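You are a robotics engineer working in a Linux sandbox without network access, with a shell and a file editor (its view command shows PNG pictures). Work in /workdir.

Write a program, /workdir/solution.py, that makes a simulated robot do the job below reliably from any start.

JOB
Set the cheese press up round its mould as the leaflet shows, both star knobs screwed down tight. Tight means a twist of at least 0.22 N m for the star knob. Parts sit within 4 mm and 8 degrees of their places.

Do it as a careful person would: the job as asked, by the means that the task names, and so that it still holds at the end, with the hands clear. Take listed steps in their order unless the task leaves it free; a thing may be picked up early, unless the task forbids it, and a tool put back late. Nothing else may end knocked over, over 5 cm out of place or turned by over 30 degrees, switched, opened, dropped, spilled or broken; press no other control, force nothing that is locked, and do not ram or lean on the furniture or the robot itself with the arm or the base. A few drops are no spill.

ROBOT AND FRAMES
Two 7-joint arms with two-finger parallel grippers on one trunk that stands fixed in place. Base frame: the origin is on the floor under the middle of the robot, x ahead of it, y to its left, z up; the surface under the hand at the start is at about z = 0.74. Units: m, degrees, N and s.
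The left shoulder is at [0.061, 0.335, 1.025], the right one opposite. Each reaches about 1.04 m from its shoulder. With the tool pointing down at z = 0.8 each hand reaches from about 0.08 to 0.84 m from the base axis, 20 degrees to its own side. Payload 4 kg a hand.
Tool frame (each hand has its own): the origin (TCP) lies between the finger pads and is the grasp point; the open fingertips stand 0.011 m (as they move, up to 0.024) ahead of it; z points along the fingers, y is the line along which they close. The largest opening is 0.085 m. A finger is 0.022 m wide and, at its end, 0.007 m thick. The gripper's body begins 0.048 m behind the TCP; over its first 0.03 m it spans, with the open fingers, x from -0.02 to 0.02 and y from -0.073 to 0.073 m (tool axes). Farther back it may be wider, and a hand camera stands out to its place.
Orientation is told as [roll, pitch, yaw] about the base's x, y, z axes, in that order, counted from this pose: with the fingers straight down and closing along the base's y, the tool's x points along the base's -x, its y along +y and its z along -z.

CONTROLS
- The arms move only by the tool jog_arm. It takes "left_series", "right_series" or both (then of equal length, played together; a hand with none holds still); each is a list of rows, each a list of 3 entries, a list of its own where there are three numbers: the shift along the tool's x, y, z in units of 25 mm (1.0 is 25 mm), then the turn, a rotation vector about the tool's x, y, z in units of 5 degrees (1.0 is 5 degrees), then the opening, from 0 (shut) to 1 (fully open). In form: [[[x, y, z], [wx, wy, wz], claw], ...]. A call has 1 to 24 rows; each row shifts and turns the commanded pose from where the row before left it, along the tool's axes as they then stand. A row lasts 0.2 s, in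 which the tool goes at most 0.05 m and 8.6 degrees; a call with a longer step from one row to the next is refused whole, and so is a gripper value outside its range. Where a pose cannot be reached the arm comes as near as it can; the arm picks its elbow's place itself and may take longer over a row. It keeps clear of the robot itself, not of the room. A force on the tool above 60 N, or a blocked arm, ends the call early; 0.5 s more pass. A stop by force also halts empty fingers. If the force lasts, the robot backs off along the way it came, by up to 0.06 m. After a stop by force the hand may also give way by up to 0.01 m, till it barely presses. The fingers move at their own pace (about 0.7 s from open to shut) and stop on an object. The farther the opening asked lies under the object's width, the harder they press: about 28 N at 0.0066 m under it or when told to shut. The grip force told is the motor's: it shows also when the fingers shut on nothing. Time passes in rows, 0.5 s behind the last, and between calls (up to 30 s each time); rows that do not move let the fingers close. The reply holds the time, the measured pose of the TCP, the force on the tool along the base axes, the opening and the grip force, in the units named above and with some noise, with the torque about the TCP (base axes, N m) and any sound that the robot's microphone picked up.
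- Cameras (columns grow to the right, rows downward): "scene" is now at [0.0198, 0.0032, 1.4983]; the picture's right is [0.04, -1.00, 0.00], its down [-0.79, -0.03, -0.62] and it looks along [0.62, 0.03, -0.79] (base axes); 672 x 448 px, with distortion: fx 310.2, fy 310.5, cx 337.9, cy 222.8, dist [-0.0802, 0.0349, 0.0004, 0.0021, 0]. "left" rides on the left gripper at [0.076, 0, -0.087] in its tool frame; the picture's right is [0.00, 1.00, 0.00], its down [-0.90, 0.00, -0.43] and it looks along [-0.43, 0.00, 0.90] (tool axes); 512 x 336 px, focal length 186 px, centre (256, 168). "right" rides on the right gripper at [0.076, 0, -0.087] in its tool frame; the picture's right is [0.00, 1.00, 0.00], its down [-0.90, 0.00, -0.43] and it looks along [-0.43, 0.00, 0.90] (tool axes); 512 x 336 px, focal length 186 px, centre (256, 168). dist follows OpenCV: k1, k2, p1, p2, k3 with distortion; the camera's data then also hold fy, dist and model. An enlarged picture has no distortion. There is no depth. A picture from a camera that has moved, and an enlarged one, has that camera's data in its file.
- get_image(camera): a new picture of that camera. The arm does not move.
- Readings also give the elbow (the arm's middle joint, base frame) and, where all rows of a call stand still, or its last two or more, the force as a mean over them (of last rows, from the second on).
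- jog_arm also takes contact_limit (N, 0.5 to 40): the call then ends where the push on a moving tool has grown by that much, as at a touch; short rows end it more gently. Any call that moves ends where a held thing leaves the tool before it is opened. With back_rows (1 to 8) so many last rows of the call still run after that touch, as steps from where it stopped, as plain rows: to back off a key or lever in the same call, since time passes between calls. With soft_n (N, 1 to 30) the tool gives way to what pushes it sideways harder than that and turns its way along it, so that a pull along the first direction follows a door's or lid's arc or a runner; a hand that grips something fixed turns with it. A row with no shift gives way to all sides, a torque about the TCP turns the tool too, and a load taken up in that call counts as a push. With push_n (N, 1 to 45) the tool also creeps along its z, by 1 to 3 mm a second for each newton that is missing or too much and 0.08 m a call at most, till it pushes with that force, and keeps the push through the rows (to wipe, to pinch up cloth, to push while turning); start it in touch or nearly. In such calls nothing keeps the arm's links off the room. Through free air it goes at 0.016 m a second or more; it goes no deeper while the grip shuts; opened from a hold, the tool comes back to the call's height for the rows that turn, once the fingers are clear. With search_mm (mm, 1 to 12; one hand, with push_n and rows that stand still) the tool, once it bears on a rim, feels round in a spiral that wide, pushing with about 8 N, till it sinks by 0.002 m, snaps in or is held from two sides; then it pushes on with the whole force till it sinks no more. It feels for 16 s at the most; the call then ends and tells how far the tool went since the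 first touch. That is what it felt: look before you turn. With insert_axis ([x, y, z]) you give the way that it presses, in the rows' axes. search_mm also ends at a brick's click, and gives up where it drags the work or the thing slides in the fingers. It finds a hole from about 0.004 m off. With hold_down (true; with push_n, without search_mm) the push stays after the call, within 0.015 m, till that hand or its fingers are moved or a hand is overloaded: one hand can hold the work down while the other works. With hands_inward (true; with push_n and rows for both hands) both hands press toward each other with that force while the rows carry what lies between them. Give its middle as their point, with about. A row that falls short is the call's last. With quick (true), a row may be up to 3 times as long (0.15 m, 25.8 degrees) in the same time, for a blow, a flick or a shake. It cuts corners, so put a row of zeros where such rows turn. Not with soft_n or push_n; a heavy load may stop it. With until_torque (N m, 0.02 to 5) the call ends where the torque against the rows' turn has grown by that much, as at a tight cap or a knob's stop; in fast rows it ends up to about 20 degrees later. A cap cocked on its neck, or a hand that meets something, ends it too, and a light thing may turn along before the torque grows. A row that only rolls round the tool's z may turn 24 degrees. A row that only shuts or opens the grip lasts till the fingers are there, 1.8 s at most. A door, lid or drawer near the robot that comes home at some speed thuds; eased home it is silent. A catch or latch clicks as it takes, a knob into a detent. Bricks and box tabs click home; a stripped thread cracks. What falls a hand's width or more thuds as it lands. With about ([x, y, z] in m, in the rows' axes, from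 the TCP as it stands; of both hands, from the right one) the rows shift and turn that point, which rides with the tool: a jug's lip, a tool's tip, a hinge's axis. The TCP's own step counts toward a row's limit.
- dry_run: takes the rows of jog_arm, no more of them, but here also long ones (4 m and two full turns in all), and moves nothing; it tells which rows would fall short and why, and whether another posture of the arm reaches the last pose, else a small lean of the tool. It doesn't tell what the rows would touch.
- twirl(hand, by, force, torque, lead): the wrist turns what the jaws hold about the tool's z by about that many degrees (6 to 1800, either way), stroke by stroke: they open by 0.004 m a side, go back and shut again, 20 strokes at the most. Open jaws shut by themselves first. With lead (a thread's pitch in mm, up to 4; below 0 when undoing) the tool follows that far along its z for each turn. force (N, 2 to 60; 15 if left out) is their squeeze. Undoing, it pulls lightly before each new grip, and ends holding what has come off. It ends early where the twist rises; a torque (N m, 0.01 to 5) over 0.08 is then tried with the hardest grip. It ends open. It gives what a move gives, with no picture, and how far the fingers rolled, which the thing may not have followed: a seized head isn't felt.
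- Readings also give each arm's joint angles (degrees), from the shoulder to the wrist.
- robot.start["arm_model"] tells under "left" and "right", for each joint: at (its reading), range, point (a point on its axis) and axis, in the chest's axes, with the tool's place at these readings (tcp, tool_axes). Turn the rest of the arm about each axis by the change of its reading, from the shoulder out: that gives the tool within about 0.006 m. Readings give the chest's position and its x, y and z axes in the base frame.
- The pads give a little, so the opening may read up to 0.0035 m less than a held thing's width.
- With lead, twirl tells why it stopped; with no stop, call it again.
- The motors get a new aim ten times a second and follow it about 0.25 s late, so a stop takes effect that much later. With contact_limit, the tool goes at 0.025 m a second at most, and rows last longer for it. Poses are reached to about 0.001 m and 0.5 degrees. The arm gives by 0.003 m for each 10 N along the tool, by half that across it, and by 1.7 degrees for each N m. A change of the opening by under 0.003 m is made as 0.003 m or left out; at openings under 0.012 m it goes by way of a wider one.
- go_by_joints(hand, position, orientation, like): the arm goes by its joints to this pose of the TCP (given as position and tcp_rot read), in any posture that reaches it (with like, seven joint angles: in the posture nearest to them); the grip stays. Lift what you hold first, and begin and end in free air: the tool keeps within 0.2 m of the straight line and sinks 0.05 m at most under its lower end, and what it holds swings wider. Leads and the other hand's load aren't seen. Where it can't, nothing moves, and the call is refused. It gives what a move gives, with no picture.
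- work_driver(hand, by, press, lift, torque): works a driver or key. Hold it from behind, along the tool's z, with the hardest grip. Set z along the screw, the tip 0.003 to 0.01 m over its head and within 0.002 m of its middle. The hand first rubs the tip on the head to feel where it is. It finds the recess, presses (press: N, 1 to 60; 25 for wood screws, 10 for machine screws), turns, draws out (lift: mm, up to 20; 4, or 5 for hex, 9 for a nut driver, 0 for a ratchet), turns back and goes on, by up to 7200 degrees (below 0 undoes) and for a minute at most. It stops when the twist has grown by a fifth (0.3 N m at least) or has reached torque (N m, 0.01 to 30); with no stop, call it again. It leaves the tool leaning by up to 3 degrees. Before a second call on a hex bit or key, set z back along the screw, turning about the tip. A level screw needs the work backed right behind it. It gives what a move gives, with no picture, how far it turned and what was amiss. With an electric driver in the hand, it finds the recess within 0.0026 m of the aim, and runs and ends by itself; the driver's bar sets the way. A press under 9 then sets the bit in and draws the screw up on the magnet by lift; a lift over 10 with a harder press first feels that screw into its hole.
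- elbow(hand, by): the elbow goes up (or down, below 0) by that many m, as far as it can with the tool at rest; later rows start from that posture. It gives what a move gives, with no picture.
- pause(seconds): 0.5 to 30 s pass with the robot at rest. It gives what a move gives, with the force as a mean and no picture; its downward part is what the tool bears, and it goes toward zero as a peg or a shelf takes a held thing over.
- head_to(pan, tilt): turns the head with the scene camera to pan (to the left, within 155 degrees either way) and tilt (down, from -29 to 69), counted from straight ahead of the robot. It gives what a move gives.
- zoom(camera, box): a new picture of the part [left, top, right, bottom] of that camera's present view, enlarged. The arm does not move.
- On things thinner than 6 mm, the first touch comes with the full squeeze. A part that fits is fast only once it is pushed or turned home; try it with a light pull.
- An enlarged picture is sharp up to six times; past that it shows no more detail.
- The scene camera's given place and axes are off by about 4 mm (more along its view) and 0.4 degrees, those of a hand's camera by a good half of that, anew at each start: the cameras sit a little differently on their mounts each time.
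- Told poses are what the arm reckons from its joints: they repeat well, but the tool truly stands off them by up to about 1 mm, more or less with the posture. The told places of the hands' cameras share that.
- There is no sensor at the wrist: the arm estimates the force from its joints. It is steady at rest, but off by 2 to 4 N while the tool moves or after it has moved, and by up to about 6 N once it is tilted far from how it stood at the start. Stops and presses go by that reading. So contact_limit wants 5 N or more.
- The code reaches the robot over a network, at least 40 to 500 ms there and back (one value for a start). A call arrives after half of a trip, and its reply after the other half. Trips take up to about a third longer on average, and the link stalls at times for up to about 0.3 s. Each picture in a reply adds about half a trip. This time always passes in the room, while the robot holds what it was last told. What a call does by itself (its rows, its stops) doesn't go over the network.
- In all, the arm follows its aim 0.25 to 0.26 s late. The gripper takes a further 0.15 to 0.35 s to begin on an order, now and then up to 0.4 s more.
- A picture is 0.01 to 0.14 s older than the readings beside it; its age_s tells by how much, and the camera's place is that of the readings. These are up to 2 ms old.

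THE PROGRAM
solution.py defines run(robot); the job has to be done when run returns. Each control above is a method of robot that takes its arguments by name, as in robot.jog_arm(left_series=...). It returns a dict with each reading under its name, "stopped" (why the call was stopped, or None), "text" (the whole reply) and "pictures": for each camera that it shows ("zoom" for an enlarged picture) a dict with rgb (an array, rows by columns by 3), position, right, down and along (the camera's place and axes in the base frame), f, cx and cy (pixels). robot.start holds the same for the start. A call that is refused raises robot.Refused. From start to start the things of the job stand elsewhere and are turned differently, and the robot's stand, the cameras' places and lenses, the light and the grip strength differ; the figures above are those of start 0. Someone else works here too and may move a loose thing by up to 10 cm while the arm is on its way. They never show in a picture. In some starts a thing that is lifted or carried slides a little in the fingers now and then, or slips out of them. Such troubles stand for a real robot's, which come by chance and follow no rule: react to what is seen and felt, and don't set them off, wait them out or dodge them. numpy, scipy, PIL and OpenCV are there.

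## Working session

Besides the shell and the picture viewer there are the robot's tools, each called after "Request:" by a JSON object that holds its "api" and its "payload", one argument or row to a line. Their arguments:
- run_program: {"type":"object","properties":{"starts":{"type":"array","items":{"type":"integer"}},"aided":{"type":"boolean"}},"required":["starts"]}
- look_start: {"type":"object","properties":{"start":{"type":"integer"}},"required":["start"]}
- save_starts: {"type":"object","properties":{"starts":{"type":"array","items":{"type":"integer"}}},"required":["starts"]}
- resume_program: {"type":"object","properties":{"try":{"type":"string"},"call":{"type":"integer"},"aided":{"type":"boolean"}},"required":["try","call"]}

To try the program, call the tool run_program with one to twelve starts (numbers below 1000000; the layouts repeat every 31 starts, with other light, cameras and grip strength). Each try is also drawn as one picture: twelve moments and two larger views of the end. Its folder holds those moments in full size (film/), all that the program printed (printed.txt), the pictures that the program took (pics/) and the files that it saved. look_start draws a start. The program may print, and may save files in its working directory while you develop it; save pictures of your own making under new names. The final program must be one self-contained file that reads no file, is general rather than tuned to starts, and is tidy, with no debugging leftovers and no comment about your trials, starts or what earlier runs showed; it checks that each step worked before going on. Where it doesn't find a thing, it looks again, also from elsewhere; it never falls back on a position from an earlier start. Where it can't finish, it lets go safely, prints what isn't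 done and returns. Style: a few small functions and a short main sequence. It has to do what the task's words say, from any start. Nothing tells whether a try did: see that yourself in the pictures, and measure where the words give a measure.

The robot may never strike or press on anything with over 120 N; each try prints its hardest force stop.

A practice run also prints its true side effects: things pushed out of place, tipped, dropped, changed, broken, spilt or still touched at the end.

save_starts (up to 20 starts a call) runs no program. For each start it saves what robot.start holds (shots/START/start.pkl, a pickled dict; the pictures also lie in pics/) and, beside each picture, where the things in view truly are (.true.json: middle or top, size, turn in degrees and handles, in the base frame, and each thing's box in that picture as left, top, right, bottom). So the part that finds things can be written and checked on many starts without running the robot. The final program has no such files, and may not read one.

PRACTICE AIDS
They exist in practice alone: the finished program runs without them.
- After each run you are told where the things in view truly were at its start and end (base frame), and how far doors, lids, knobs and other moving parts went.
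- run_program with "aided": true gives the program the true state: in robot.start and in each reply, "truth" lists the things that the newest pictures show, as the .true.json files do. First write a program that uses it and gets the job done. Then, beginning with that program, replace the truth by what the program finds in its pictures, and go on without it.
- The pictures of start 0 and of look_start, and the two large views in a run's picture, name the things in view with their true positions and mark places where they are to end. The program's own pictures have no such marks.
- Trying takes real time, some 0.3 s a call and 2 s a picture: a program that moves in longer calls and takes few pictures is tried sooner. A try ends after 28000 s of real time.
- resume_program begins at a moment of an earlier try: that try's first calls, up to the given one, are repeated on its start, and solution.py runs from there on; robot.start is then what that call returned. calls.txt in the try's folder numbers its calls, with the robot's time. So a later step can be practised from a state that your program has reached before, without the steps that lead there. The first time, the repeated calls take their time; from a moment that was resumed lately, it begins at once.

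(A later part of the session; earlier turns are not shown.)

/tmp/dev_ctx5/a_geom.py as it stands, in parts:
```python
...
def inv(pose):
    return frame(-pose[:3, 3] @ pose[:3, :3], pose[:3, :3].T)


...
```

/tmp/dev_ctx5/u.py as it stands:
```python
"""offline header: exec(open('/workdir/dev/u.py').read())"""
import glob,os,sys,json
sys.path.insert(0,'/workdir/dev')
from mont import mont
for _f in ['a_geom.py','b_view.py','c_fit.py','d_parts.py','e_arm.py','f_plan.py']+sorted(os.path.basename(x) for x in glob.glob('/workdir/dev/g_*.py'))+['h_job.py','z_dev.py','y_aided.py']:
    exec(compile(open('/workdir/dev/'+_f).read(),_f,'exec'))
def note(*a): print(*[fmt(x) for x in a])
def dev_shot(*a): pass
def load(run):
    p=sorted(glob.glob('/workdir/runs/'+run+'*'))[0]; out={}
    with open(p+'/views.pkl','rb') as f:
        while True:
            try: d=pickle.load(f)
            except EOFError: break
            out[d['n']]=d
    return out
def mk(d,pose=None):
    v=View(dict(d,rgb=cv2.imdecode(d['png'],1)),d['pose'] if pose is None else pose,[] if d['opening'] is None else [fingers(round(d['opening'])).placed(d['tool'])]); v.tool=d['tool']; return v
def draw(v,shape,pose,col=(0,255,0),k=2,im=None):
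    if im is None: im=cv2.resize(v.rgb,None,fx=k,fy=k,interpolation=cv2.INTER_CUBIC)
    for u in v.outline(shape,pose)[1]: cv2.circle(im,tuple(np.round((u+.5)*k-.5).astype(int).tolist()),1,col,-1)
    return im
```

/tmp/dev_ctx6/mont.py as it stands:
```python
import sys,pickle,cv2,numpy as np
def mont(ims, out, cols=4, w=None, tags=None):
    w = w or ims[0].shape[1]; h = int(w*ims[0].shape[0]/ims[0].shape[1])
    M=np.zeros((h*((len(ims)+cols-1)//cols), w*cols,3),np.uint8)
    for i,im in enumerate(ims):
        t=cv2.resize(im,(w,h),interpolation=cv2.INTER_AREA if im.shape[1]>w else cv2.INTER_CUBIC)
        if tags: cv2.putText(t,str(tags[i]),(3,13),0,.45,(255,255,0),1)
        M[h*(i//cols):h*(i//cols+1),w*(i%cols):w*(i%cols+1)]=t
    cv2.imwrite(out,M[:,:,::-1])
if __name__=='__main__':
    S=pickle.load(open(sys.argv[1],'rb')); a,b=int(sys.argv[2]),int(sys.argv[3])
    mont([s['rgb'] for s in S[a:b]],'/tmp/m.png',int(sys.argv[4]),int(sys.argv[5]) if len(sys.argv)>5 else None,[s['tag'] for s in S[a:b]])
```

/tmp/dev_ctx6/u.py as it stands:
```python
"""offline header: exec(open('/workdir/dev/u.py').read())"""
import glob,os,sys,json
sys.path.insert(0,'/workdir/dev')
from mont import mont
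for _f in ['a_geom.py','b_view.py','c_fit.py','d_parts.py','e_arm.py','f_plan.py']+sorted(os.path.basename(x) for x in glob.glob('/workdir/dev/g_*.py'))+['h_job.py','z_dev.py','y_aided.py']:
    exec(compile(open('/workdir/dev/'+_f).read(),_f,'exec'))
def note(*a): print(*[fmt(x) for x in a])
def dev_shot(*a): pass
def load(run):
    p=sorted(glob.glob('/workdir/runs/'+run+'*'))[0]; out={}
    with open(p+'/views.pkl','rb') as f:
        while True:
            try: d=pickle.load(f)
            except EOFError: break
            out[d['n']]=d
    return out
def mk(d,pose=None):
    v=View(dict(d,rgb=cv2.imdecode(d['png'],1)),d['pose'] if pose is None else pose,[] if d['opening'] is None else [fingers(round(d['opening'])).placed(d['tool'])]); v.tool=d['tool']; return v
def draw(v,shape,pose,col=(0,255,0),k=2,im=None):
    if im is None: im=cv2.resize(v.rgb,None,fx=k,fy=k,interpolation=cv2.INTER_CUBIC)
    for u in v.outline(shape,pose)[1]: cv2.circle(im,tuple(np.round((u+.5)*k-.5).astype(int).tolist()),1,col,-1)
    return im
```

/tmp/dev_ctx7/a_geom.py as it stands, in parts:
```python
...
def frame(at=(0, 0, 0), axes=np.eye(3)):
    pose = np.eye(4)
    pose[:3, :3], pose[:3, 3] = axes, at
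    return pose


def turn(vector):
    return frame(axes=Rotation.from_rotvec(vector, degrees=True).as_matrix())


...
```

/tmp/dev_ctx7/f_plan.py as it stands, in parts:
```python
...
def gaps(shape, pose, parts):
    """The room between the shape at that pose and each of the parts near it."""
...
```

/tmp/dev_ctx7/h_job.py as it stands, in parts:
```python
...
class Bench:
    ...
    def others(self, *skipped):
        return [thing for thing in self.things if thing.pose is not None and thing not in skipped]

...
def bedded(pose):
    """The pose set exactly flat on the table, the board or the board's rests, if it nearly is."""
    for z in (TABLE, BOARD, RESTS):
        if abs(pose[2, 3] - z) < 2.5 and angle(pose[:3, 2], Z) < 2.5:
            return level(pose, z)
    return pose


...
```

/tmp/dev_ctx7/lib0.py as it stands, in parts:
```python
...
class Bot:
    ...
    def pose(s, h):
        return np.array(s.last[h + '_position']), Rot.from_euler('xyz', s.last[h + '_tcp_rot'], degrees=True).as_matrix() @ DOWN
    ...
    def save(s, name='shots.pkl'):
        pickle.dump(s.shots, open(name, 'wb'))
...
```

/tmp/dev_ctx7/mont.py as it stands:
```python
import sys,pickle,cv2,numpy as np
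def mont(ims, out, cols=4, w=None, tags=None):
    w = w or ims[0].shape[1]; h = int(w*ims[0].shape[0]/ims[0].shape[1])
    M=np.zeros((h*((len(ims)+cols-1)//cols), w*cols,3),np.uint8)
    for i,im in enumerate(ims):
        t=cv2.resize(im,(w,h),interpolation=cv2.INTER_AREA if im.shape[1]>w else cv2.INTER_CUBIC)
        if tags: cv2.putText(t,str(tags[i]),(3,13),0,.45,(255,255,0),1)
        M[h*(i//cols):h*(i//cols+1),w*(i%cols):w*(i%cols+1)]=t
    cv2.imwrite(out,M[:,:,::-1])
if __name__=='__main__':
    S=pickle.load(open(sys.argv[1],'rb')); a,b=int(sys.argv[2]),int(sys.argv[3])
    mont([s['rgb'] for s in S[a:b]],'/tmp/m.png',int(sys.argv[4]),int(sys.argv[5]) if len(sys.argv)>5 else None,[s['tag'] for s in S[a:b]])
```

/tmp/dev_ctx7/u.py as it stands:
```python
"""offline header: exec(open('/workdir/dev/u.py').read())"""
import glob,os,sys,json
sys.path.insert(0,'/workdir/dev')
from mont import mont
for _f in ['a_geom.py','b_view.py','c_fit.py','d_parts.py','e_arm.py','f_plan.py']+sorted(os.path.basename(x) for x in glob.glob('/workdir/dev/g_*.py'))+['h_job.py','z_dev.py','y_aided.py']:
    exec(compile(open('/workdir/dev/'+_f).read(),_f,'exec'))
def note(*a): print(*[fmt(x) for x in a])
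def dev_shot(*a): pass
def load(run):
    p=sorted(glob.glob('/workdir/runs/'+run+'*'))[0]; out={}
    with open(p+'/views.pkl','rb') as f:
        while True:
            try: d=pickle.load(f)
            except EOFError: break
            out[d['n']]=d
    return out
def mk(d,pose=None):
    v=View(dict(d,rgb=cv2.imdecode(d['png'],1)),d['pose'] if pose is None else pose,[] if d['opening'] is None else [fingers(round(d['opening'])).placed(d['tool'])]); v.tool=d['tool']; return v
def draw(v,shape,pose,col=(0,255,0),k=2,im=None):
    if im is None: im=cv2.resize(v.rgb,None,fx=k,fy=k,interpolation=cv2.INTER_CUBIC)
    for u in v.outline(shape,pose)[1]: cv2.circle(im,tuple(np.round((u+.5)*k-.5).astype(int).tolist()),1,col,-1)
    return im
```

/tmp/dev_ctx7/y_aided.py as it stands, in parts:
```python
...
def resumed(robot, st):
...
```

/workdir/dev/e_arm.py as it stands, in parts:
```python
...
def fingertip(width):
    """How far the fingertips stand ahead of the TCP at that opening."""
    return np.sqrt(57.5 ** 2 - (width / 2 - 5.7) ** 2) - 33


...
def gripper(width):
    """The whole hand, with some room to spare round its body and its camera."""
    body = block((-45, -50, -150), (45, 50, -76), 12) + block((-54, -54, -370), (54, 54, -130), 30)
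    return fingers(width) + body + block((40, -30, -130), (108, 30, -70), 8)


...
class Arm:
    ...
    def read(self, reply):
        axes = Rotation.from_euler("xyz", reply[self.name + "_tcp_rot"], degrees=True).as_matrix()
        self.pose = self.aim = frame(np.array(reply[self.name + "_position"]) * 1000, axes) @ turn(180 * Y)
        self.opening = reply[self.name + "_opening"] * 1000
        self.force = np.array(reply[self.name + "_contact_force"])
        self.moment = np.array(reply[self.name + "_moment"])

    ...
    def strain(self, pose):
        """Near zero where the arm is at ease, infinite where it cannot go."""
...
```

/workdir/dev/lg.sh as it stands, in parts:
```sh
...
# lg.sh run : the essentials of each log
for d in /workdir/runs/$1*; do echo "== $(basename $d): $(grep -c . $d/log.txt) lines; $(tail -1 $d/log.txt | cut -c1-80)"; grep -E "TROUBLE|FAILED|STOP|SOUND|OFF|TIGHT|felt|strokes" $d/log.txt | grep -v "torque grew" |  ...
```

```bash
cd /workdir/runs; for d in 028_start*; do grep -A7 -E "held .* SLID" $d/log.txt | grep -E "SLID|lowered" | sed -E "s/^\[([0-9]+) r[0-9]+ c[0-9]+\] +/${d#028_start} \1 /" | python3 -c "
import sys,re
prev=None
for l in sys.stdin:
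    if 'SLID' in l: 
        if prev: print(prev)
        prev=l.strip().replace('held ','').replace('SLID ','').replace(', ',' ')
    elif prev:
        n=re.findall(r'-?\d+\.?\d*',l.split('lowered')[1]); print(prev,'-> left',n[2]); prev=None
if prev: print(prev)
"; done | cut -c1-170; echo; cat 028_start*/log.txt | grep -c "held .* steady";  cat 028_start*/log.txt | grep "lowered" | sed -E 's/.*lowered \[ *([-0-9.]+) +([-0-9.]+) +([-0-9.]+).*/\3/' | sort -n | tr '\n' ' '
```

```text
101 276 follower [(0.45 [-0.3 -0.0 -0.3 0.1 0.1 -0.0]) (0.55 [-0.9 -0.0 0.9 -0.4 0.3 -0.1])] 19.90 -> left -0.16
102 101 tray [(0.25 [0.2 -1.7 0.2 4.4 -0.2 0.2]) (0.36 [-0.9 -1.4 7.7 4.3 -3.7 0.1])] 2.90 -> left -0.18
102 176 mould [(0.55 [0.3 0.0 0.2 0.1 0.1 -0.1]) (0.66 [0.6 0.1 -0.6 0.2 0.1 -0.0])] 68.70 -> left 0.33
102 245 follower [(0.49 [-0.2 0.0 -0.1 -0.3 -0.2 0.2]) (0.59 [-0.9 0.0 0.9 0.0 0.3 0.0])] 19.10 -> left -0.32
102 321 pusher block [(0.61 [0.4 0.0 0.3 -0.3 -0.2 0.2]) (0.76 [-0.1 -0.0 1.3 -0.5 -0.0 -0.1])] 40.00 -> left -0.29
103 206 mould [(0.48 [-0.5 -0.0 -0.4 -0.2 -0.4 0.2]) (0.57 [-0.8 -0.1 0.9 -0.3 0.1 0.0])] 69.60 -> left -0.1
103 386 follower [(0.35 [-0.9 -0.0 -0.7 0.1 -0.4 -0.1]) (0.58 [-2.1 -0.0 1.9 -0.2 0.9 0.0])] 19.60 -> left -1.59
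103 460 pusher block [(0.63 [0.1 0.0 0.1 -0.1 -0.1 0.0]) (0.71 [0.4 0.0 -0.4 -0.0 -0.2 -0.0])] 39.50 -> left 0.05
103 562 pale bar [(0.54 [0.4 0.0 0.4 0.1 1.9 -0.1]) (0.75 [-0.1 0.1 1.8 0.7 5.1 -0.3])] 28.00 -> left -0.01
103 643 spring cup [(0.7 [0.2 0.0 0.2 -0.1 0.4 0.1]) (0.78 [-0.7 -0.0 1.6 -0.1 -0.4 0.0])] 28.00 -> left -1.
103 1178 knob [(0.62 [-0.1 -0.0 -0.1 -0.0 -0.3 -0.0]) (0.7 [1.1 -0.0 -1.5 0.1 0.6 -0.4])] 33.30 -> left -0.32
104 164 mould [(0.39 [-0.8 0.0 -0.6 -0.0 0.2 -0.0]) (0.62 [-0.8 -0.0 -1.3 0.4 -3.1 0.4])] 69.20 -> left 2.11
104 339 pusher block [(0.5 [0.1 -0.0 0.1 -0.1 -0.0 0.1]) (0.75 [-0.6 0.0 0.6 0.1 3.3 -0.1])] 39.20 -> left 0.8
104 538 spring cup [(0.72 [0.3 -0.0 0.2 0.1 0.4 -0.2]) (0.79 [-0.8 0.0 1.9 0.2 -0.3 -0.1])] 27.20 -> left 0.04
104 815 pin [(0.56 [0.6 0.0 0.4 -0.0 0.2 -0.0]) (0.73 [5.6 0.0 -10.1 -0.1 -18.4 -0.2])] 8.00 -> left 20.5
104 850 pin [(0.23 [1.7 0.0 1.3 0.0 0.1 0.0]) (0.76 [-1.3 -0.0 5.6 -0.2 4.2 -0.1])] 7.60 -> left 10.98
93 168 mould [(0.39 [0.6 0.0 0.4 -0.1 0.3 0.1]) (0.58 [1.2 0.0 -0.7 -0.4 0.5 0.0])] 69.50 -> left 0.37
93 220 follower [(0.38 [-0.1 -0.0 -0.1 0.1 -0.1 -0.0]) (0.52 [-0.8 -0.0 1.5 -0.3 0.8 0.0])] 20.20 -> left -0.3
93 286 pusher block [(0.68 [0.5 -0.0 0.4 0.0 0.3 -0.0]) (0.76 [0.8 0.0 -0.2 0.1 0.3 0.0])] 39.20 -> left 0.3
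93 817 knob [(0.58 [-0.2 -0.0 -0.2 -0.0 -0.2 -0.0]) (0.67 [1.7 0.0 -2.6 0.2 1.2 0.1])] 33.80 -> left 5.59
95 240 mould [(0.22 [1.8 -0.0 1.4 -0.0 -0.0 0.1]) (0.3 [2.3 -0.0 0.2 0.1 4.8 0.2])] 68.50 -> left 8.82
95 251 mould [(0.27 [-0.0 0.0 -0.0 0.0 0.0 -0.0]) (0.43 [-0.6 0.0 -0.1 0.4 17.7 0.2])] 68.80 -> left 14.94
95 278 mould [(0.41 [0.0 0.0 0.0 0.0 0.0 -0.0]) (0.42 [2.3 -0.0 -5.5 0.0 0.0 0.1])] 68.50 -> left 17.4
95 380 mould [(0.33 [1.0 -0.0 0.8 0.4 -0.4 -0.5]) (0.49 [-0.8 0.0 2.7 0.5 -0.6 -0.4])] 69.80 -> left 0.9
95 512 pusher block [(0.26 [-0.2 0.0 -0.2 -0.2 0.0 0.1]) (0.72 [-2.6 0.0 13.0 -0.1 0.2 -0.1])] 39.10 -> left -0.25
95 929 spring [(0.44 [-0.2 0.0 -0.1 0.1 0.1 -0.0]) (0.51 [-2.0 0.0 -0.2 -0.2 -3.9 0.0])] 21.70 -> left -0.17
95 1108 dark bar [(0.56 [-0.6 0.0 -0.4 -0.1 0.5 0.0]) (0.67 [-0.8 0.0 0.3 -0.4 -0.1 0.0])] 27.90 -> left 2.64
95 1171 knob [(0.5 [0.2 0.0 0.1 0.0 -0.5 -0.0]) (0.71 [2.3 -0.0 -2.4 0.2 0.9 0.2])] 34.10 -> left 0.4
95 1237 knob [(0.61 [0.8 0.0 0.6 0.1 -0.3 -0.1]) (0.69 [1.5 0.0 -0.4 -0.0 0.1 -0.4])] 33.20 -> left 0.1
96 158 mould [(0.52 [-1.7 0.0 -1.4 -0.0 -0.8 0.0]) (0.66 [-2.3 0.0 0.7 0.0 0.0 0.0])] 68.90 -> left 0.36
96 210 follower [(0.55 [-0.6 0.0 -0.4 0.0 0.0 -0.0]) (0.64 [-1.0 0.0 0.3 0.1 0.5 -0.0])] 19.90 -> left -0.37
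96 924 knob [(0.56 [0.2 -0.0 0.1 -0.0 -0.4 0.1]) (0.7 [1.5 -0.0 -1.4 -0.2 0.2 0.1])] 34.00
97 228 mould [(0.42 [-0.5 0.0 -0.4 -0.1 0.3 0.0]) (0.56 [-0.1 0.1 -1.4 -0.3 0.3 -0.2])] 70.00 -> left 0.9
97 576 spring cup [(0.59 [0.3 0.0 0.3 -0.1 0.3 0.0]) (0.67 [-0.4 -0.0 1.5 -0.2 -0.7 -0.0])] 28.00 -> left -0.03
97 782 pin [(0.36 [0.6 0.0 0.5 -0.3 0.2 0.1]) (0.63 [4.7 0.1 9.3 0.5 -8.4 0.2])] 8.00 -> left -1.31
97 842 dark bar [(0.61 [-0.3 0.0 -0.2 -0.0 -0.3 -0.0]) (0.7 [-1.0 0.0 0.7 -0.0 -0.1 -0.1])] 28.00 -> left 0.19
97 974 knob [(0.46 [0.2 0.0 0.2 -0.0 -0.0 0.1]) (0.55 [1.1 0.0 -1.0 0.3 0.5 0.2])] 33.60 -> left 0.53
99 282 mould [(0.6 [0.5 -0.0 0.4 -0.0 0.2 0.1]) (0.71 [0.6 -0.1 0.2 0.5 0.9 0.5])] 69.90 -> left 0.85
99 350 follower [(0.34 [-0.5 -0.0 -0.4 0.1 -0.3 -0.0]) (0.51 [-1.6 -0.0 1.6 -0.1 0.3 -0.0])] 19.60 -> left -0.84
99 757 spring [(0.42 [-0.1 -0.0 -0.1 -0.0 -0.2 0.0]) (0.52 [1.5 0.1 -4.2 -0.1 -8.5 -0.1])] 22.00 -> left 1.71

74
-1.59 -1.31 -1. -0.98 -0.95 -0.89 -0.84 -0.76 -0.72 -0.7 -0.68 -0.61 -0.6 -0.58 -0.58 -0.56 -0.56 -0.53 -0.52 -0.47 -0.46 -0.44 -0.43 -0.38 -0.37 -0.32 -0.32 -0.3 -0.29 -0.26 -0.25 -0.25 -0.2 -0.18 -0.17 -0.17 -0.16 -0.12 -0.12 -0.1 -0.1 -0.08 -0.06 -0.06 -0.03 -0.03 -0.01 -0.01 0.01 0.03 0.04 0.05 0.1 0.1 0.18 0.19 0.26 0.26 0.29 0.29 0.3 0.32 0.33 0.34 0.36 0.36 0.37 0.39 0.4 0.41 0.46 0.48 0.5 0.53 0.53 0.53 0.54 0.56 0.63 0.7 0.73 0.8 0.85 0.9 0.9 0.95 1.19 1.24 1.71 1.8 1.85 2.11 2.64 5.5 5.59 8.82 10.98 14.94 17.4 20.31 20.5 23.11 28.8 35.89 40.48 54.27 54.69 56.32 56.73 
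```

```bash
cd /workdir; ls runs/028_start104 | grep -E "held_pin|check_pin|host_pale"; cat dev/vm.py; python3 dev/vm.py 028_start104 check_pin,held_pin,host_pale 4 480
```

```text
v109_check_pin.jpg
v110_held_pin.jpg
v112_host_pale_bar.jpg
v113_held_pin.jpg
v115_host_pale_bar.jpg
v116_held_pin.jpg
v118_host_pale_bar.jpg
"""vm.py run first last cols width : montage of the run's overlay pictures"""
import sys,glob,cv2,os
sys.path.insert(0,'/workdir/dev')
from mont import mont
run=sorted(glob.glob('/workdir/runs/'+sys.argv[1]+'*'))[0]
F=sorted(glob.glob(run+'/v*.jpg'))
sel=[]
for a in sys.argv[2].split(','):
    if a[0].isdigit():
        lo,_,hi=a.partition('-'); sel+=[f for f in F if int(lo)<=int(os.path.basename(f)[1:4])<=int(hi or lo)]
    else: sel+=[f for f in F if a in os.path.basename(f)]
mont([cv2.imread(f)[:,:,::-1] for f in sel],'/tmp/m.png',int(sys.argv[3]) if len(sys.argv)>3 else 3,int(sys.argv[4]) if len(sys.argv)>4 else 512,[os.path.basename(f)[:-4] for f in sel])
```

View /tmp/m.png

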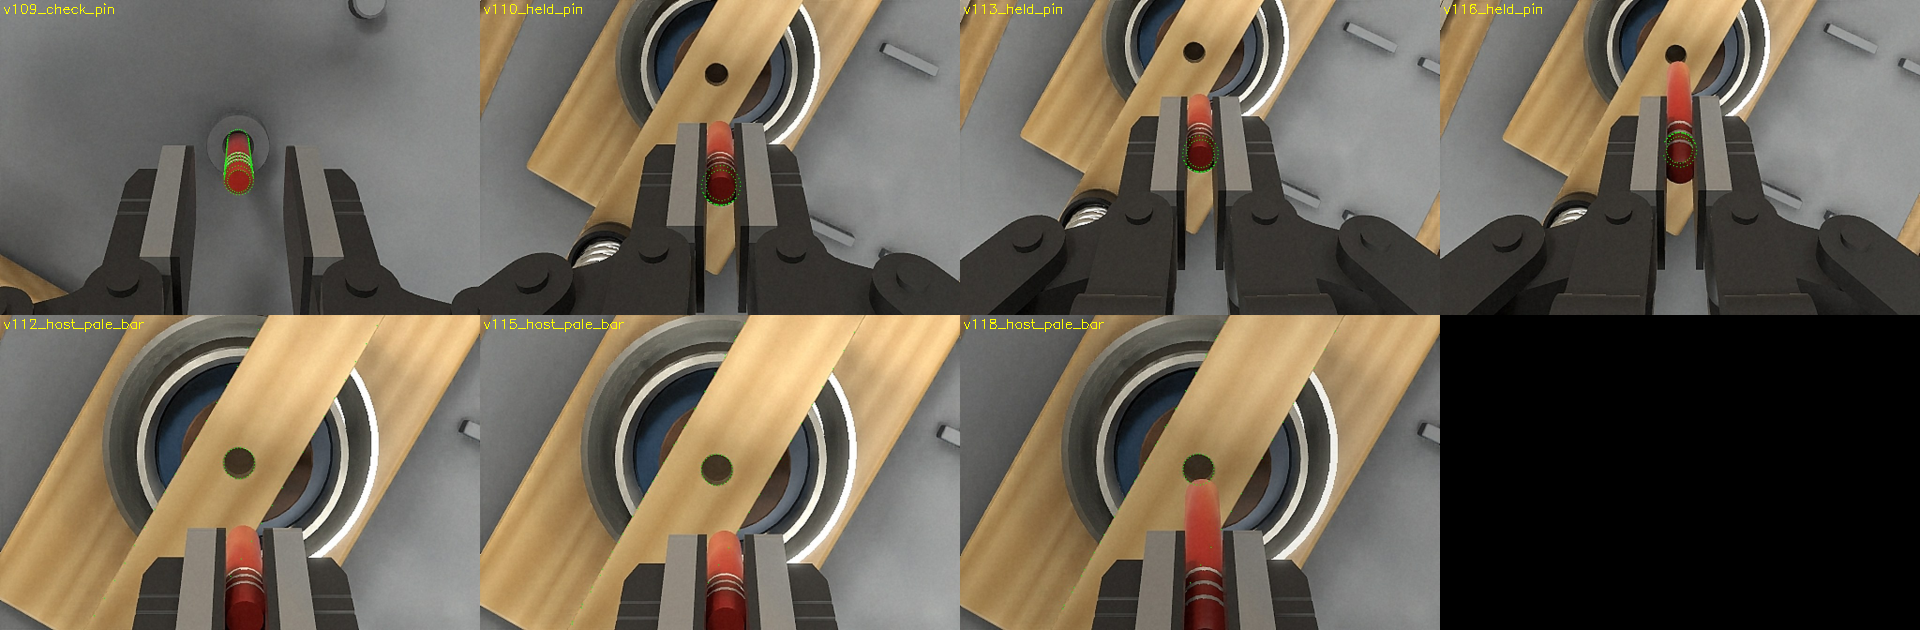

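```bash
cd /workdir/runs; python3 - <<'E'
import re,glob
for d in sorted(glob.glob('028_start*')):
    L=open(d+'/log.txt').read().split('\n')
    for i,l in enumerate(L):
        if 'lowered' in l:
            n=[float(x) for x in re.findall(r'-?\d+\.?\d*',l.split('lowered')[1])]
            if n[2]>2.5 and not (d.endswith('104') or d.endswith('95') and 'mould' in ' '.join(L[i-8:i])):
                h=[x for x in L[i-8:i] if 'held' in x][-1]; p=[x for x in L[:i] if ' plan ' in x][-1]; b=[x for x in L[i-6:i] if '  base' in x][-1]
                s=lambda x: re.sub(r'\s+',' ',x.split('] ',1)[1])
                print(d[9:],l.split()[0],s(p)[:60],'|',s(h).split('[(')[0],re.findall(r'\((0\.\d+),',h),'|',s(b)[:28],'| left',n[:3],'f0',n[6:9],'f',n[9:12])
E
```

```text
103 [558 plan pale bar 4.58 (right 8.12 0.00 -90.05 90.10) | held pale bar steady  ['0.39', '0.45'] |  base 0.63 [-0.86 -0.16 0. - | left [0.3, 0.85, 40.48] f0 [-2.9, 1.2, 0.7] f [-1.2, 1.0, -0.5]
93 [346 plan pale bar 2.16 (left 12.00 12.00 -89.89 -89.96) | held pale bar steady  ['0.76', '0.77'] |  base 0.63 [ 0.36 0.06 -0. - | left [0.54, -1.27, 28.8] f0 [-0.2, 0.0, 0.3] f [-0.4, 0.1, 1.8]
93 [359 plan pale bar 2.16 (left 12.00 12.00 -89.89 -89.96) | held pale bar steady  ['0.78', '0.79'] |  base 0.60 [-1.29 1.79 0. -0 | left [-0.35, 0.3, 35.89] f0 [-1.0, 1.6, -0.4] f [-1.5, 1.8, 2.8]
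93 [823 plan knob 0.93 (left 12.00 12.00 102.47 -128.97) | held knob SLID  ['0.58', '0.67'] |  base 0.57 [-0.44 0.29 -0. 0 | left [-0.06, -0.48, 5.59] f0 [-0.9, 0.7, 0.8] f [-1.6, 1.9, 0.9]
93 [832 plan knob 0.93 (left 12.00 12.00 102.47 -128.97) | held knob steady  ['0.66', '0.67'] |  base 0.58 [-0.07 0.17 -0. 0 | left [-0.07, 0.66, 5.5] f0 [-1.7, 1.9, 1.3] f [-1.0, 1.6, 1.5]
95 [1118 plan dark bar 3.95 (left 30.51 22.00 -87.52 86.48) | held dark bar SLID  ['0.56', '0.67'] |  base 0.59 [-0.08 -0.69 0. 0 | left [0.38, 0.75, 2.64] f0 [-0.7, 0.3, -1.4] f [-0.7, 0.4, 4.3]
96 [734 plan dark bar 1.82 (right 12.00 12.00 94.97 -88.08) | held dark bar steady  ['0.63', '0.66'] |  base 0.55 [ 0.57 1.57 0. 0. | left [-0.28, 0.79, 23.11] f0 [1.1, -0.3, -2.5] f [1.0, -0.5, -1.5]
97 [500 plan spring cup 4.95 (left 26.09 33.00 -33.34 104.51) | held spring cup steady  ['0.77', '0.82'] |  base 0.67 [-0.13 -1.24 -0.  | left [0.26, 0.77, 56.32] f0 [0.5, 0.8, -0.4] f [0.5, 0.2, 0.2]
97 [510 plan spring cup 4.95 (left 26.09 33.00 -33.34 104.51) | held spring cup steady  ['0.78', '0.83'] |  base 0.66 [-0.15 -0.18 -0.  | left [0.2, 0.72, 56.73] f0 [0.4, 0.0, 0.7] f [0.5, 0.4, 0.4]
```

```bash
cd /workdir/runs; for a in "97 490 540" "93 340 385" "93 815 870" "103 550 580" "96 728 750"; do set -- $a; echo == $1; awk -v a=$2 -v b=$3 '{t=substr($1,2)+0} t>=a && t<=b' 028_start$1/log.txt | grep -E "STOP|lowered|felt|placed|OFF|above" | sed -E 's/ r[0-9]+ c[0-9]+//; s/ +/ /g; s/jog_arm stopped in//; s/: the force on the tool changed by as much as was asked; the comma?n?d?/ contact/' | cut -c1-150; done
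```

```text
== 97
[498] above [ 0.06 0.17 -0.28 0.02 0.16 0.36]
[500] STOP left  row 10 (left hand) contact [677.2 145.1 944.9] [0.5 0.2 0.2]
[500] lowered [ 0.26 0.77 56.32 0.02 0.16 0.36] [ 0.5 0.8 -0.4] [0.5 0.2 0.2] [-0.01 0.43 -0.08]
[508] above [-0.4 0.32 0.23 -0.08 0.15 -0.24]
[510] STOP left  row 11 (left hand) contact [677. 144.9 945.3] [0.5 0.4 0.4]
[510] lowered [ 0.2 0.72 56.73 -0.09 -0.2 -0.12] [0.4 0. 0.7] [0.5 0.4 0.4] [ 0.09 0.06 -0.28]
[518] STOP left  row 2 (left hand): it sank and bears again, or is held from two sides; the commanded [677.2 145.4 884.8] [0.3 0.6 2.3]
[518] felt [ 0.4 1.22 -3.77 -0.46 -0.38 -0.16] [0.3 0.6 2.3] [ 0.1 0.35 -0.08]
[528] placed spring cup [ 0.25 -0.4 -5.07] 4.39
== 93
[341] above [-0.46 -0.67 0. 0.23 -0.19 0.09]
[346] STOP left  row 22 (left hand) contact [635.7 -8.2 902.9] [-0.4 0.1 1.8]
[346] lowered [ 0.54 -1.27 28.8 0.33 -0.19 -0.01] [-0.2 0. 0.3] [-0.4 0.1 1.8] [-0.17 -0.4 0.27]
[354] above [-0.85 0.3 -0.51 -0.35 0.24 0.09]
[359] STOP left  row 20 (left hand) contact [633.5 -3.6 909.8] [-1.5 1.8 2.8]
[359] lowered [-0.35 0.3 35.89 -0.35 0.24 0.09] [-1. 1.6 -0.4] [-1.5 1.8 2.8] [-0.2 -0.2 0.15]
[364] STOP left  row 2 (left hand): it sank and bears again, or is held from two sides; the commanded [634.6 -5. 873.9] [0.1 1.1 1.2]
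[364] felt [ 0.75 -1.1 -0.01 -1.25 0.24 0.09] [0.1 1.1 1.2] [-0.15 -0.27 0.14]
[376] placed pale bar [ 0.16 -1.46 0.98] 0.73
== 93
[821] above [ 0.04 0.12 -0.61 -0.06 -0.03 -0.31]
[823] STOP left  row 8 (left hand) contact [631.3 80.7 948.6] [-1.6 1.9 0.9]
[823] lowered [-0.06 -0.48 5.59 -0.06 -0.03 -0.31] [-0.9 0.7 0.8] [-1.6 1.9 0.9] [-0.58 -0.28 -0.01]
[830] above [-0.17 -0.14 -0.7 0.12 -0.03 0.12]
[832] STOP left  row 8 (left hand) contact [631.3 82. 948.5] [-1. 1.6 1.5]
[832] lowered [-0.07 0.66 5.5 0.12 -0.03 0.12] [-1.7 1.9 1.3] [-1. 1.6 1.5] [-0.41 -0.16 0.12]
[849] OFF [-1.9 -0.4 -4.8 0.1 -0.2 1.38]
[849] felt [-1.97 0.26 0.7 0.22 -0.23 1.49] [0.2 1. 4.8] [-0.05 -0.2 -0.15]
[854] OFF [-0.64 -0.35 -4.52 0.05 0.06 0.02]
[860] placed knob [-0.65 -0.28 0.24] 0.16
== 103
[553] above [-0. -0.15 -0.72 -0.07 -0.03 0.02]
[558] STOP right  row 18 (right hand) contact [ 584.3 -110.1 911.6] [-1.2 1. -0.5]
[558] lowered [ 0.3 0.85 40.48 -0.07 0.07 -0.07] [-2.9 1.2 0.7] [-1.2 1. -0.5] [ 0.07 -0.29 -0.06]
[569] above [-0.3 -1.34 1.49 0.13 -0.17 0.26]
[578] lowered [ 0.2 -0.14 -0.01 0.23 -0.17 0.16] [-0.2 0. 1.8] [-1.5 0.8 1.1] [-0.14 -0.2 -0.04]
== 96
[731] above [-0.38 0.39 -0.19 -0.04 0.11 0.13]
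[734] STOP right  row 10 (right hand) contact [563.8 51.6 945.3] [ 1. -0.5 -1.5]
[734] lowered [-0.28 0.79 23.11 -0.14 0.1 0.13] [ 1.1 -0.3 -2.5] [ 1. -0.5 -1.5] [0.25 0.07 0.19]
[742] above [ 0.33 -0.47 -0.49 0.03 -0.05 -0.23]
[747] lowered [-0.07 -0.47 0.41 -0.07 -0.15 -0.25] [ 0.4 -1.8 -2.4] [-0.5 -1. 3.5] [-0.07 -0.04 0.03]
```

```bash
cd /workdir; cat > /tmp/case.py <<'E'
exec(open('/workdir/dev/u.py').read())
class FR:
    class Refused(Exception): pass
    def __init__(s):
        s.start=pickle.load(open('/workdir/shots/0/start.pkl','rb'))
def case(run, tag):
    st=eval(open(f'/workdir/runs/{run}/states.txt').read().strip().split('\n')[-1])
    b=resumed(FR(),st)
    V=load(run); d=[v for v in V.values() if v['tag']=='see '+tag][-1]
    step=next(s for s in b.steps if s.part not in b.seated); step.part.pose=bedded(d['fits'][0])
    return b,step
E
cat > /tmp/c1.py <<'E'
exec(open('/tmp/case.py').read())
b,step=case('028_start102','pale bar'); p=step.part
print(p.name, (inv(b.board.pose)@p.pose).round(2))
for cost,grip in p.grips[:12]:
    t=p.pose@grip@frame(-fingertip(28)*Z)
    print(round(cost,1),[ [(o.name,round(float(g),1)) for o in b.others(p) if (g:=gaps(gripper(w),t,[o]).min())<5] for w in (28,41)],[round(a.strain(x),1) for a in b.arms for x in (t,t@turn(180*Z))])
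E
python3 /tmp/c1.py; python3 dev/vm.py 028_start102 see_pale 4 480;  python3 -c "
from PIL import Image
im=Image.open('/tmp/m.png'); im.crop((0,0,960,316)).save('/tmp/m.png')"
```

```text
pale bar [[ 1.    0.01 -0.   69.97]
 [-0.01  0.89 -0.45 39.05]
 [-0.    0.45  0.89 15.96]
 [ 0.    0.    0.    1.  ]]
0.0 [[('board', -1.5), ('base', -34.5), ('tray', 4.6), ('mould', 4.5), ('pusher block', 4.5)], [('board', -3.2), ('base', -34.5), ('tray', 1.5), ('mould', 4.5), ('pusher block', 4.5)]] [np.float64(0.1), np.float64(0.1), inf, inf]
1.7 [[('board', -1.5), ('base', -34.5)], [('board', -3.2), ('base', -34.5)]] [np.float64(0.1), np.float64(0.1), inf, inf]
1.7 [[('board', -1.4), ('base', -21.4), ('tray', -2.4), ('mould', -2.7), ('follower', 2.2), ('pusher block', -10.3)], [('board', -3.2), ('base', -21.4), ('tray', -4.5), ('mould', -5.6), ('follower', -1.6), ('pusher block', -10.3)]] [np.float64(0.1), np.float64(0.1), inf, inf]
3.3 [[('board', -1.5), ('base', -33.8)], [('board', -3.2), ('base', -33.8)]] [np.float64(0.1), np.float64(0.1), inf, inf]
3.3 [[('board', -1.4), ('base', -2.0), ('tray', -4.0), ('mould', -11.7), ('follower', -5.9), ('pusher block', -13.5)], [('board', -3.1), ('base', -4.1), ('tray', -5.3), ('mould', -15.6), ('follower', -9.9), ('pusher block', -13.5)]] [np.float64(0.1), np.float64(0.1), inf, inf]
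0.8 [[('board', 0.4), ('base', -33.3)], [('board', -1.3), ('base', -33.3)]] [np.float64(0.1), np.float64(0.1), inf, inf]
2.5 [[('board', 0.4), ('base', -18.2)], [('board', -1.3), ('base', -18.2)]] [np.float64(0.1), np.float64(0.1), inf, inf]
2.5 [[('board', 0.4), ('base', -36.2), ('tray', 0.7)], [('board', -1.3), ('base', -36.2), ('tray', -3.2)]] [np.float64(0.1), np.float64(0.1), inf, inf]
4.1 [[('board', 0.4), ('base', 1.8)], [('board', -1.4), ('base', -1.9)]] [np.float64(0.1), np.float64(0.1), inf, inf]
4.1 [[('board', 0.4), ('base', -36.4), ('tray', -6.8), ('mould', -5.7), ('follower', -0.6), ('pusher block', -9.1)], [('board', -1.3), ('base', -36.4), ('tray', -7.1), ('mould', -8.1), ('follower', -4.3), ('pusher block', -9.1)]] [np.float64(0.1), np.float64(0.1), inf, inf]
0.8 [[('board', -0.3), ('base', -5.3), ('tray', -0.7), ('mould', -2.4), ('follower', 2.7), ('pusher block', -10.8)], [('board', -2.0), ('base', -5.3), ('tray', -4.1), ('mould', -5.1), ('follower', 1.1), ('pusher block', -10.8)]] [np.float64(0.5), np.float64(0.5), inf, inf]
2.5 [[('board', -0.3), ('base', -1.1), ('tray', -2.4), ('mould', -11.7), ('follower', -4.5), ('pusher block', -13.5)], [('board', -2.0), ('base', -3.8), ('tray', -3.4), ('mould', -15.6), ('follower', -8.4), ('pusher block', -13.5)]] [np.float64(1.1), np.float64(1.1), inf, inf]
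```

View /tmp/m.png

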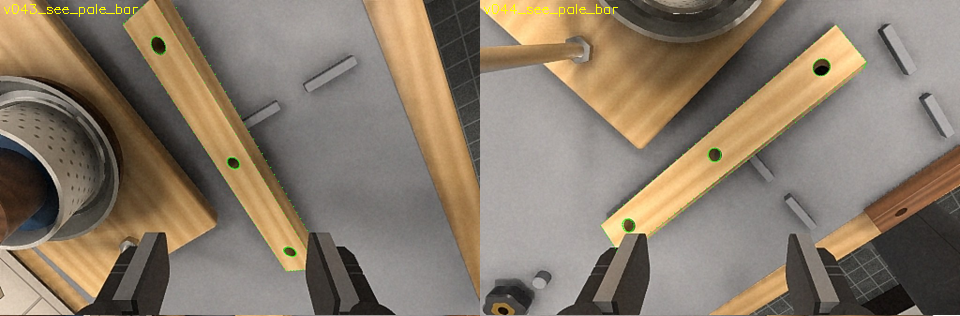

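```bash
cd /workdir; grep -E "survey pin|inspect pin|TROUBLE|plan pin" runs/028_start104/log.txt | tail -24 | cut -c1-130; ls runs/028_start104 | grep -E "^v1[3-9]" | tr '\n' ' '
```

```text
[923 r1706 c258] TROUBLE the pin is not where it was expected
[952 r1740 c265]   survey pin [(0.5, [792.0, -27.0, 782.0], 2)]
[982 r1777 c277] inspect pin 0.13 2 [777.81 -14.15 797.94] 174.79 [-13.32   9.78 -15.92]
[982 r1777 c277] TROUBLE the pin is not where it was expected
[1023 r1818 c286] inspect pin 0.18 3 [750.49 122.11 888.24] 90.28 [13.89  9.3   5.58]
[1023 r1822 c289] TROUBLE the pin is not where it was expected
[1051 r1855 c296]   survey pin [(0.4, [820.0, -39.0, 753.0], 90)]
[1091 r1907 c305]   survey pin [(0.64, [797.0, -48.0, 782.0], 5)]
[1106 r1921 c309] inspect pin 0.11 2 [800.95 -65.64 792.14] 91.64 [14.83 12.05  9.21]
[1106 r1921 c309] TROUBLE the pin is not where it was expected
[1147 r1963 c318] inspect pin 0.17 3 [742.96  40.62 884.02] 89.47 [12.52 -9.3   1.82]
[1147 r1970 c321] TROUBLE the pin is not where it was expected
[1176 r2005 c330]   survey pin [(0.41, [838.0, -29.0, 752.0], 93)]
[1208 r2040 c342] inspect pin 0.65 2 [870.23  -9.16 755.08] 90.01 [4.99 3.87 3.27]
[1208 r2040 c343] plan pin inf None
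[1208 r2043 c345] plan pin inf None
[1208 r2043 c345] TROUBLE no way was found to take the pin
[1236 r2067 c349] TROUBLE the pin is out of reach
[1262 r2097 c357]   survey pin [(0.44, [831.0, -32.0, 754.0], 89)]
[1304 r2143 c367]   survey pin [(0.61, [813.0, -44.0, 754.0], 89)]
[1321 r2159 c371] inspect pin 0.39 2 [782.2  -61.44 755.93] 90.92 [-2.93 -0.94  1.02]
[1321 r2159 c371] plan pin inf None
[1321 r2163 c375] plan pin inf None
[1321 r2163 c375] TROUBLE no way was found to take the pin
v130_base.jpg v131_base.jpg v132_base.jpg v133_base.jpg v134_base.jpg v135_survey.jpg v136_see_pin.jpg v137_see_pin.jpg v138_base.jpg v139_base.jpg v140_see_pin.jpg v141_see_pin.jpg v142_see_pin.jpg v143_base.jpg v144_base.jpg v145_base.jpg v146_base.jpg v147_base.jpg v148_survey.jpg v149_survey.jpg v150_survey.jpg v151_survey.jpg v152_survey.jpg v153_see_pin.jpg v154_see_pin.jpg v155_base.jpg v156_base.jpg v157_see_pin.jpg v158_see_pin.jpg v159_see_pin.jpg v160_base.jpg v161_base.jpg v162_base.jpg v163_base.jpg v164_base.jpg v165_survey.jpg v166_see_pin.jpg v167_see_pin.jpg v168_base.jpg v169_base.jpg v170_base.jpg v171_base.jpg v172_survey.jpg v173_survey.jpg v174_survey.jpg v175_survey.jpg v176_survey.jpg v177_see_pin.jpg v178_see_pin.jpg 
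```

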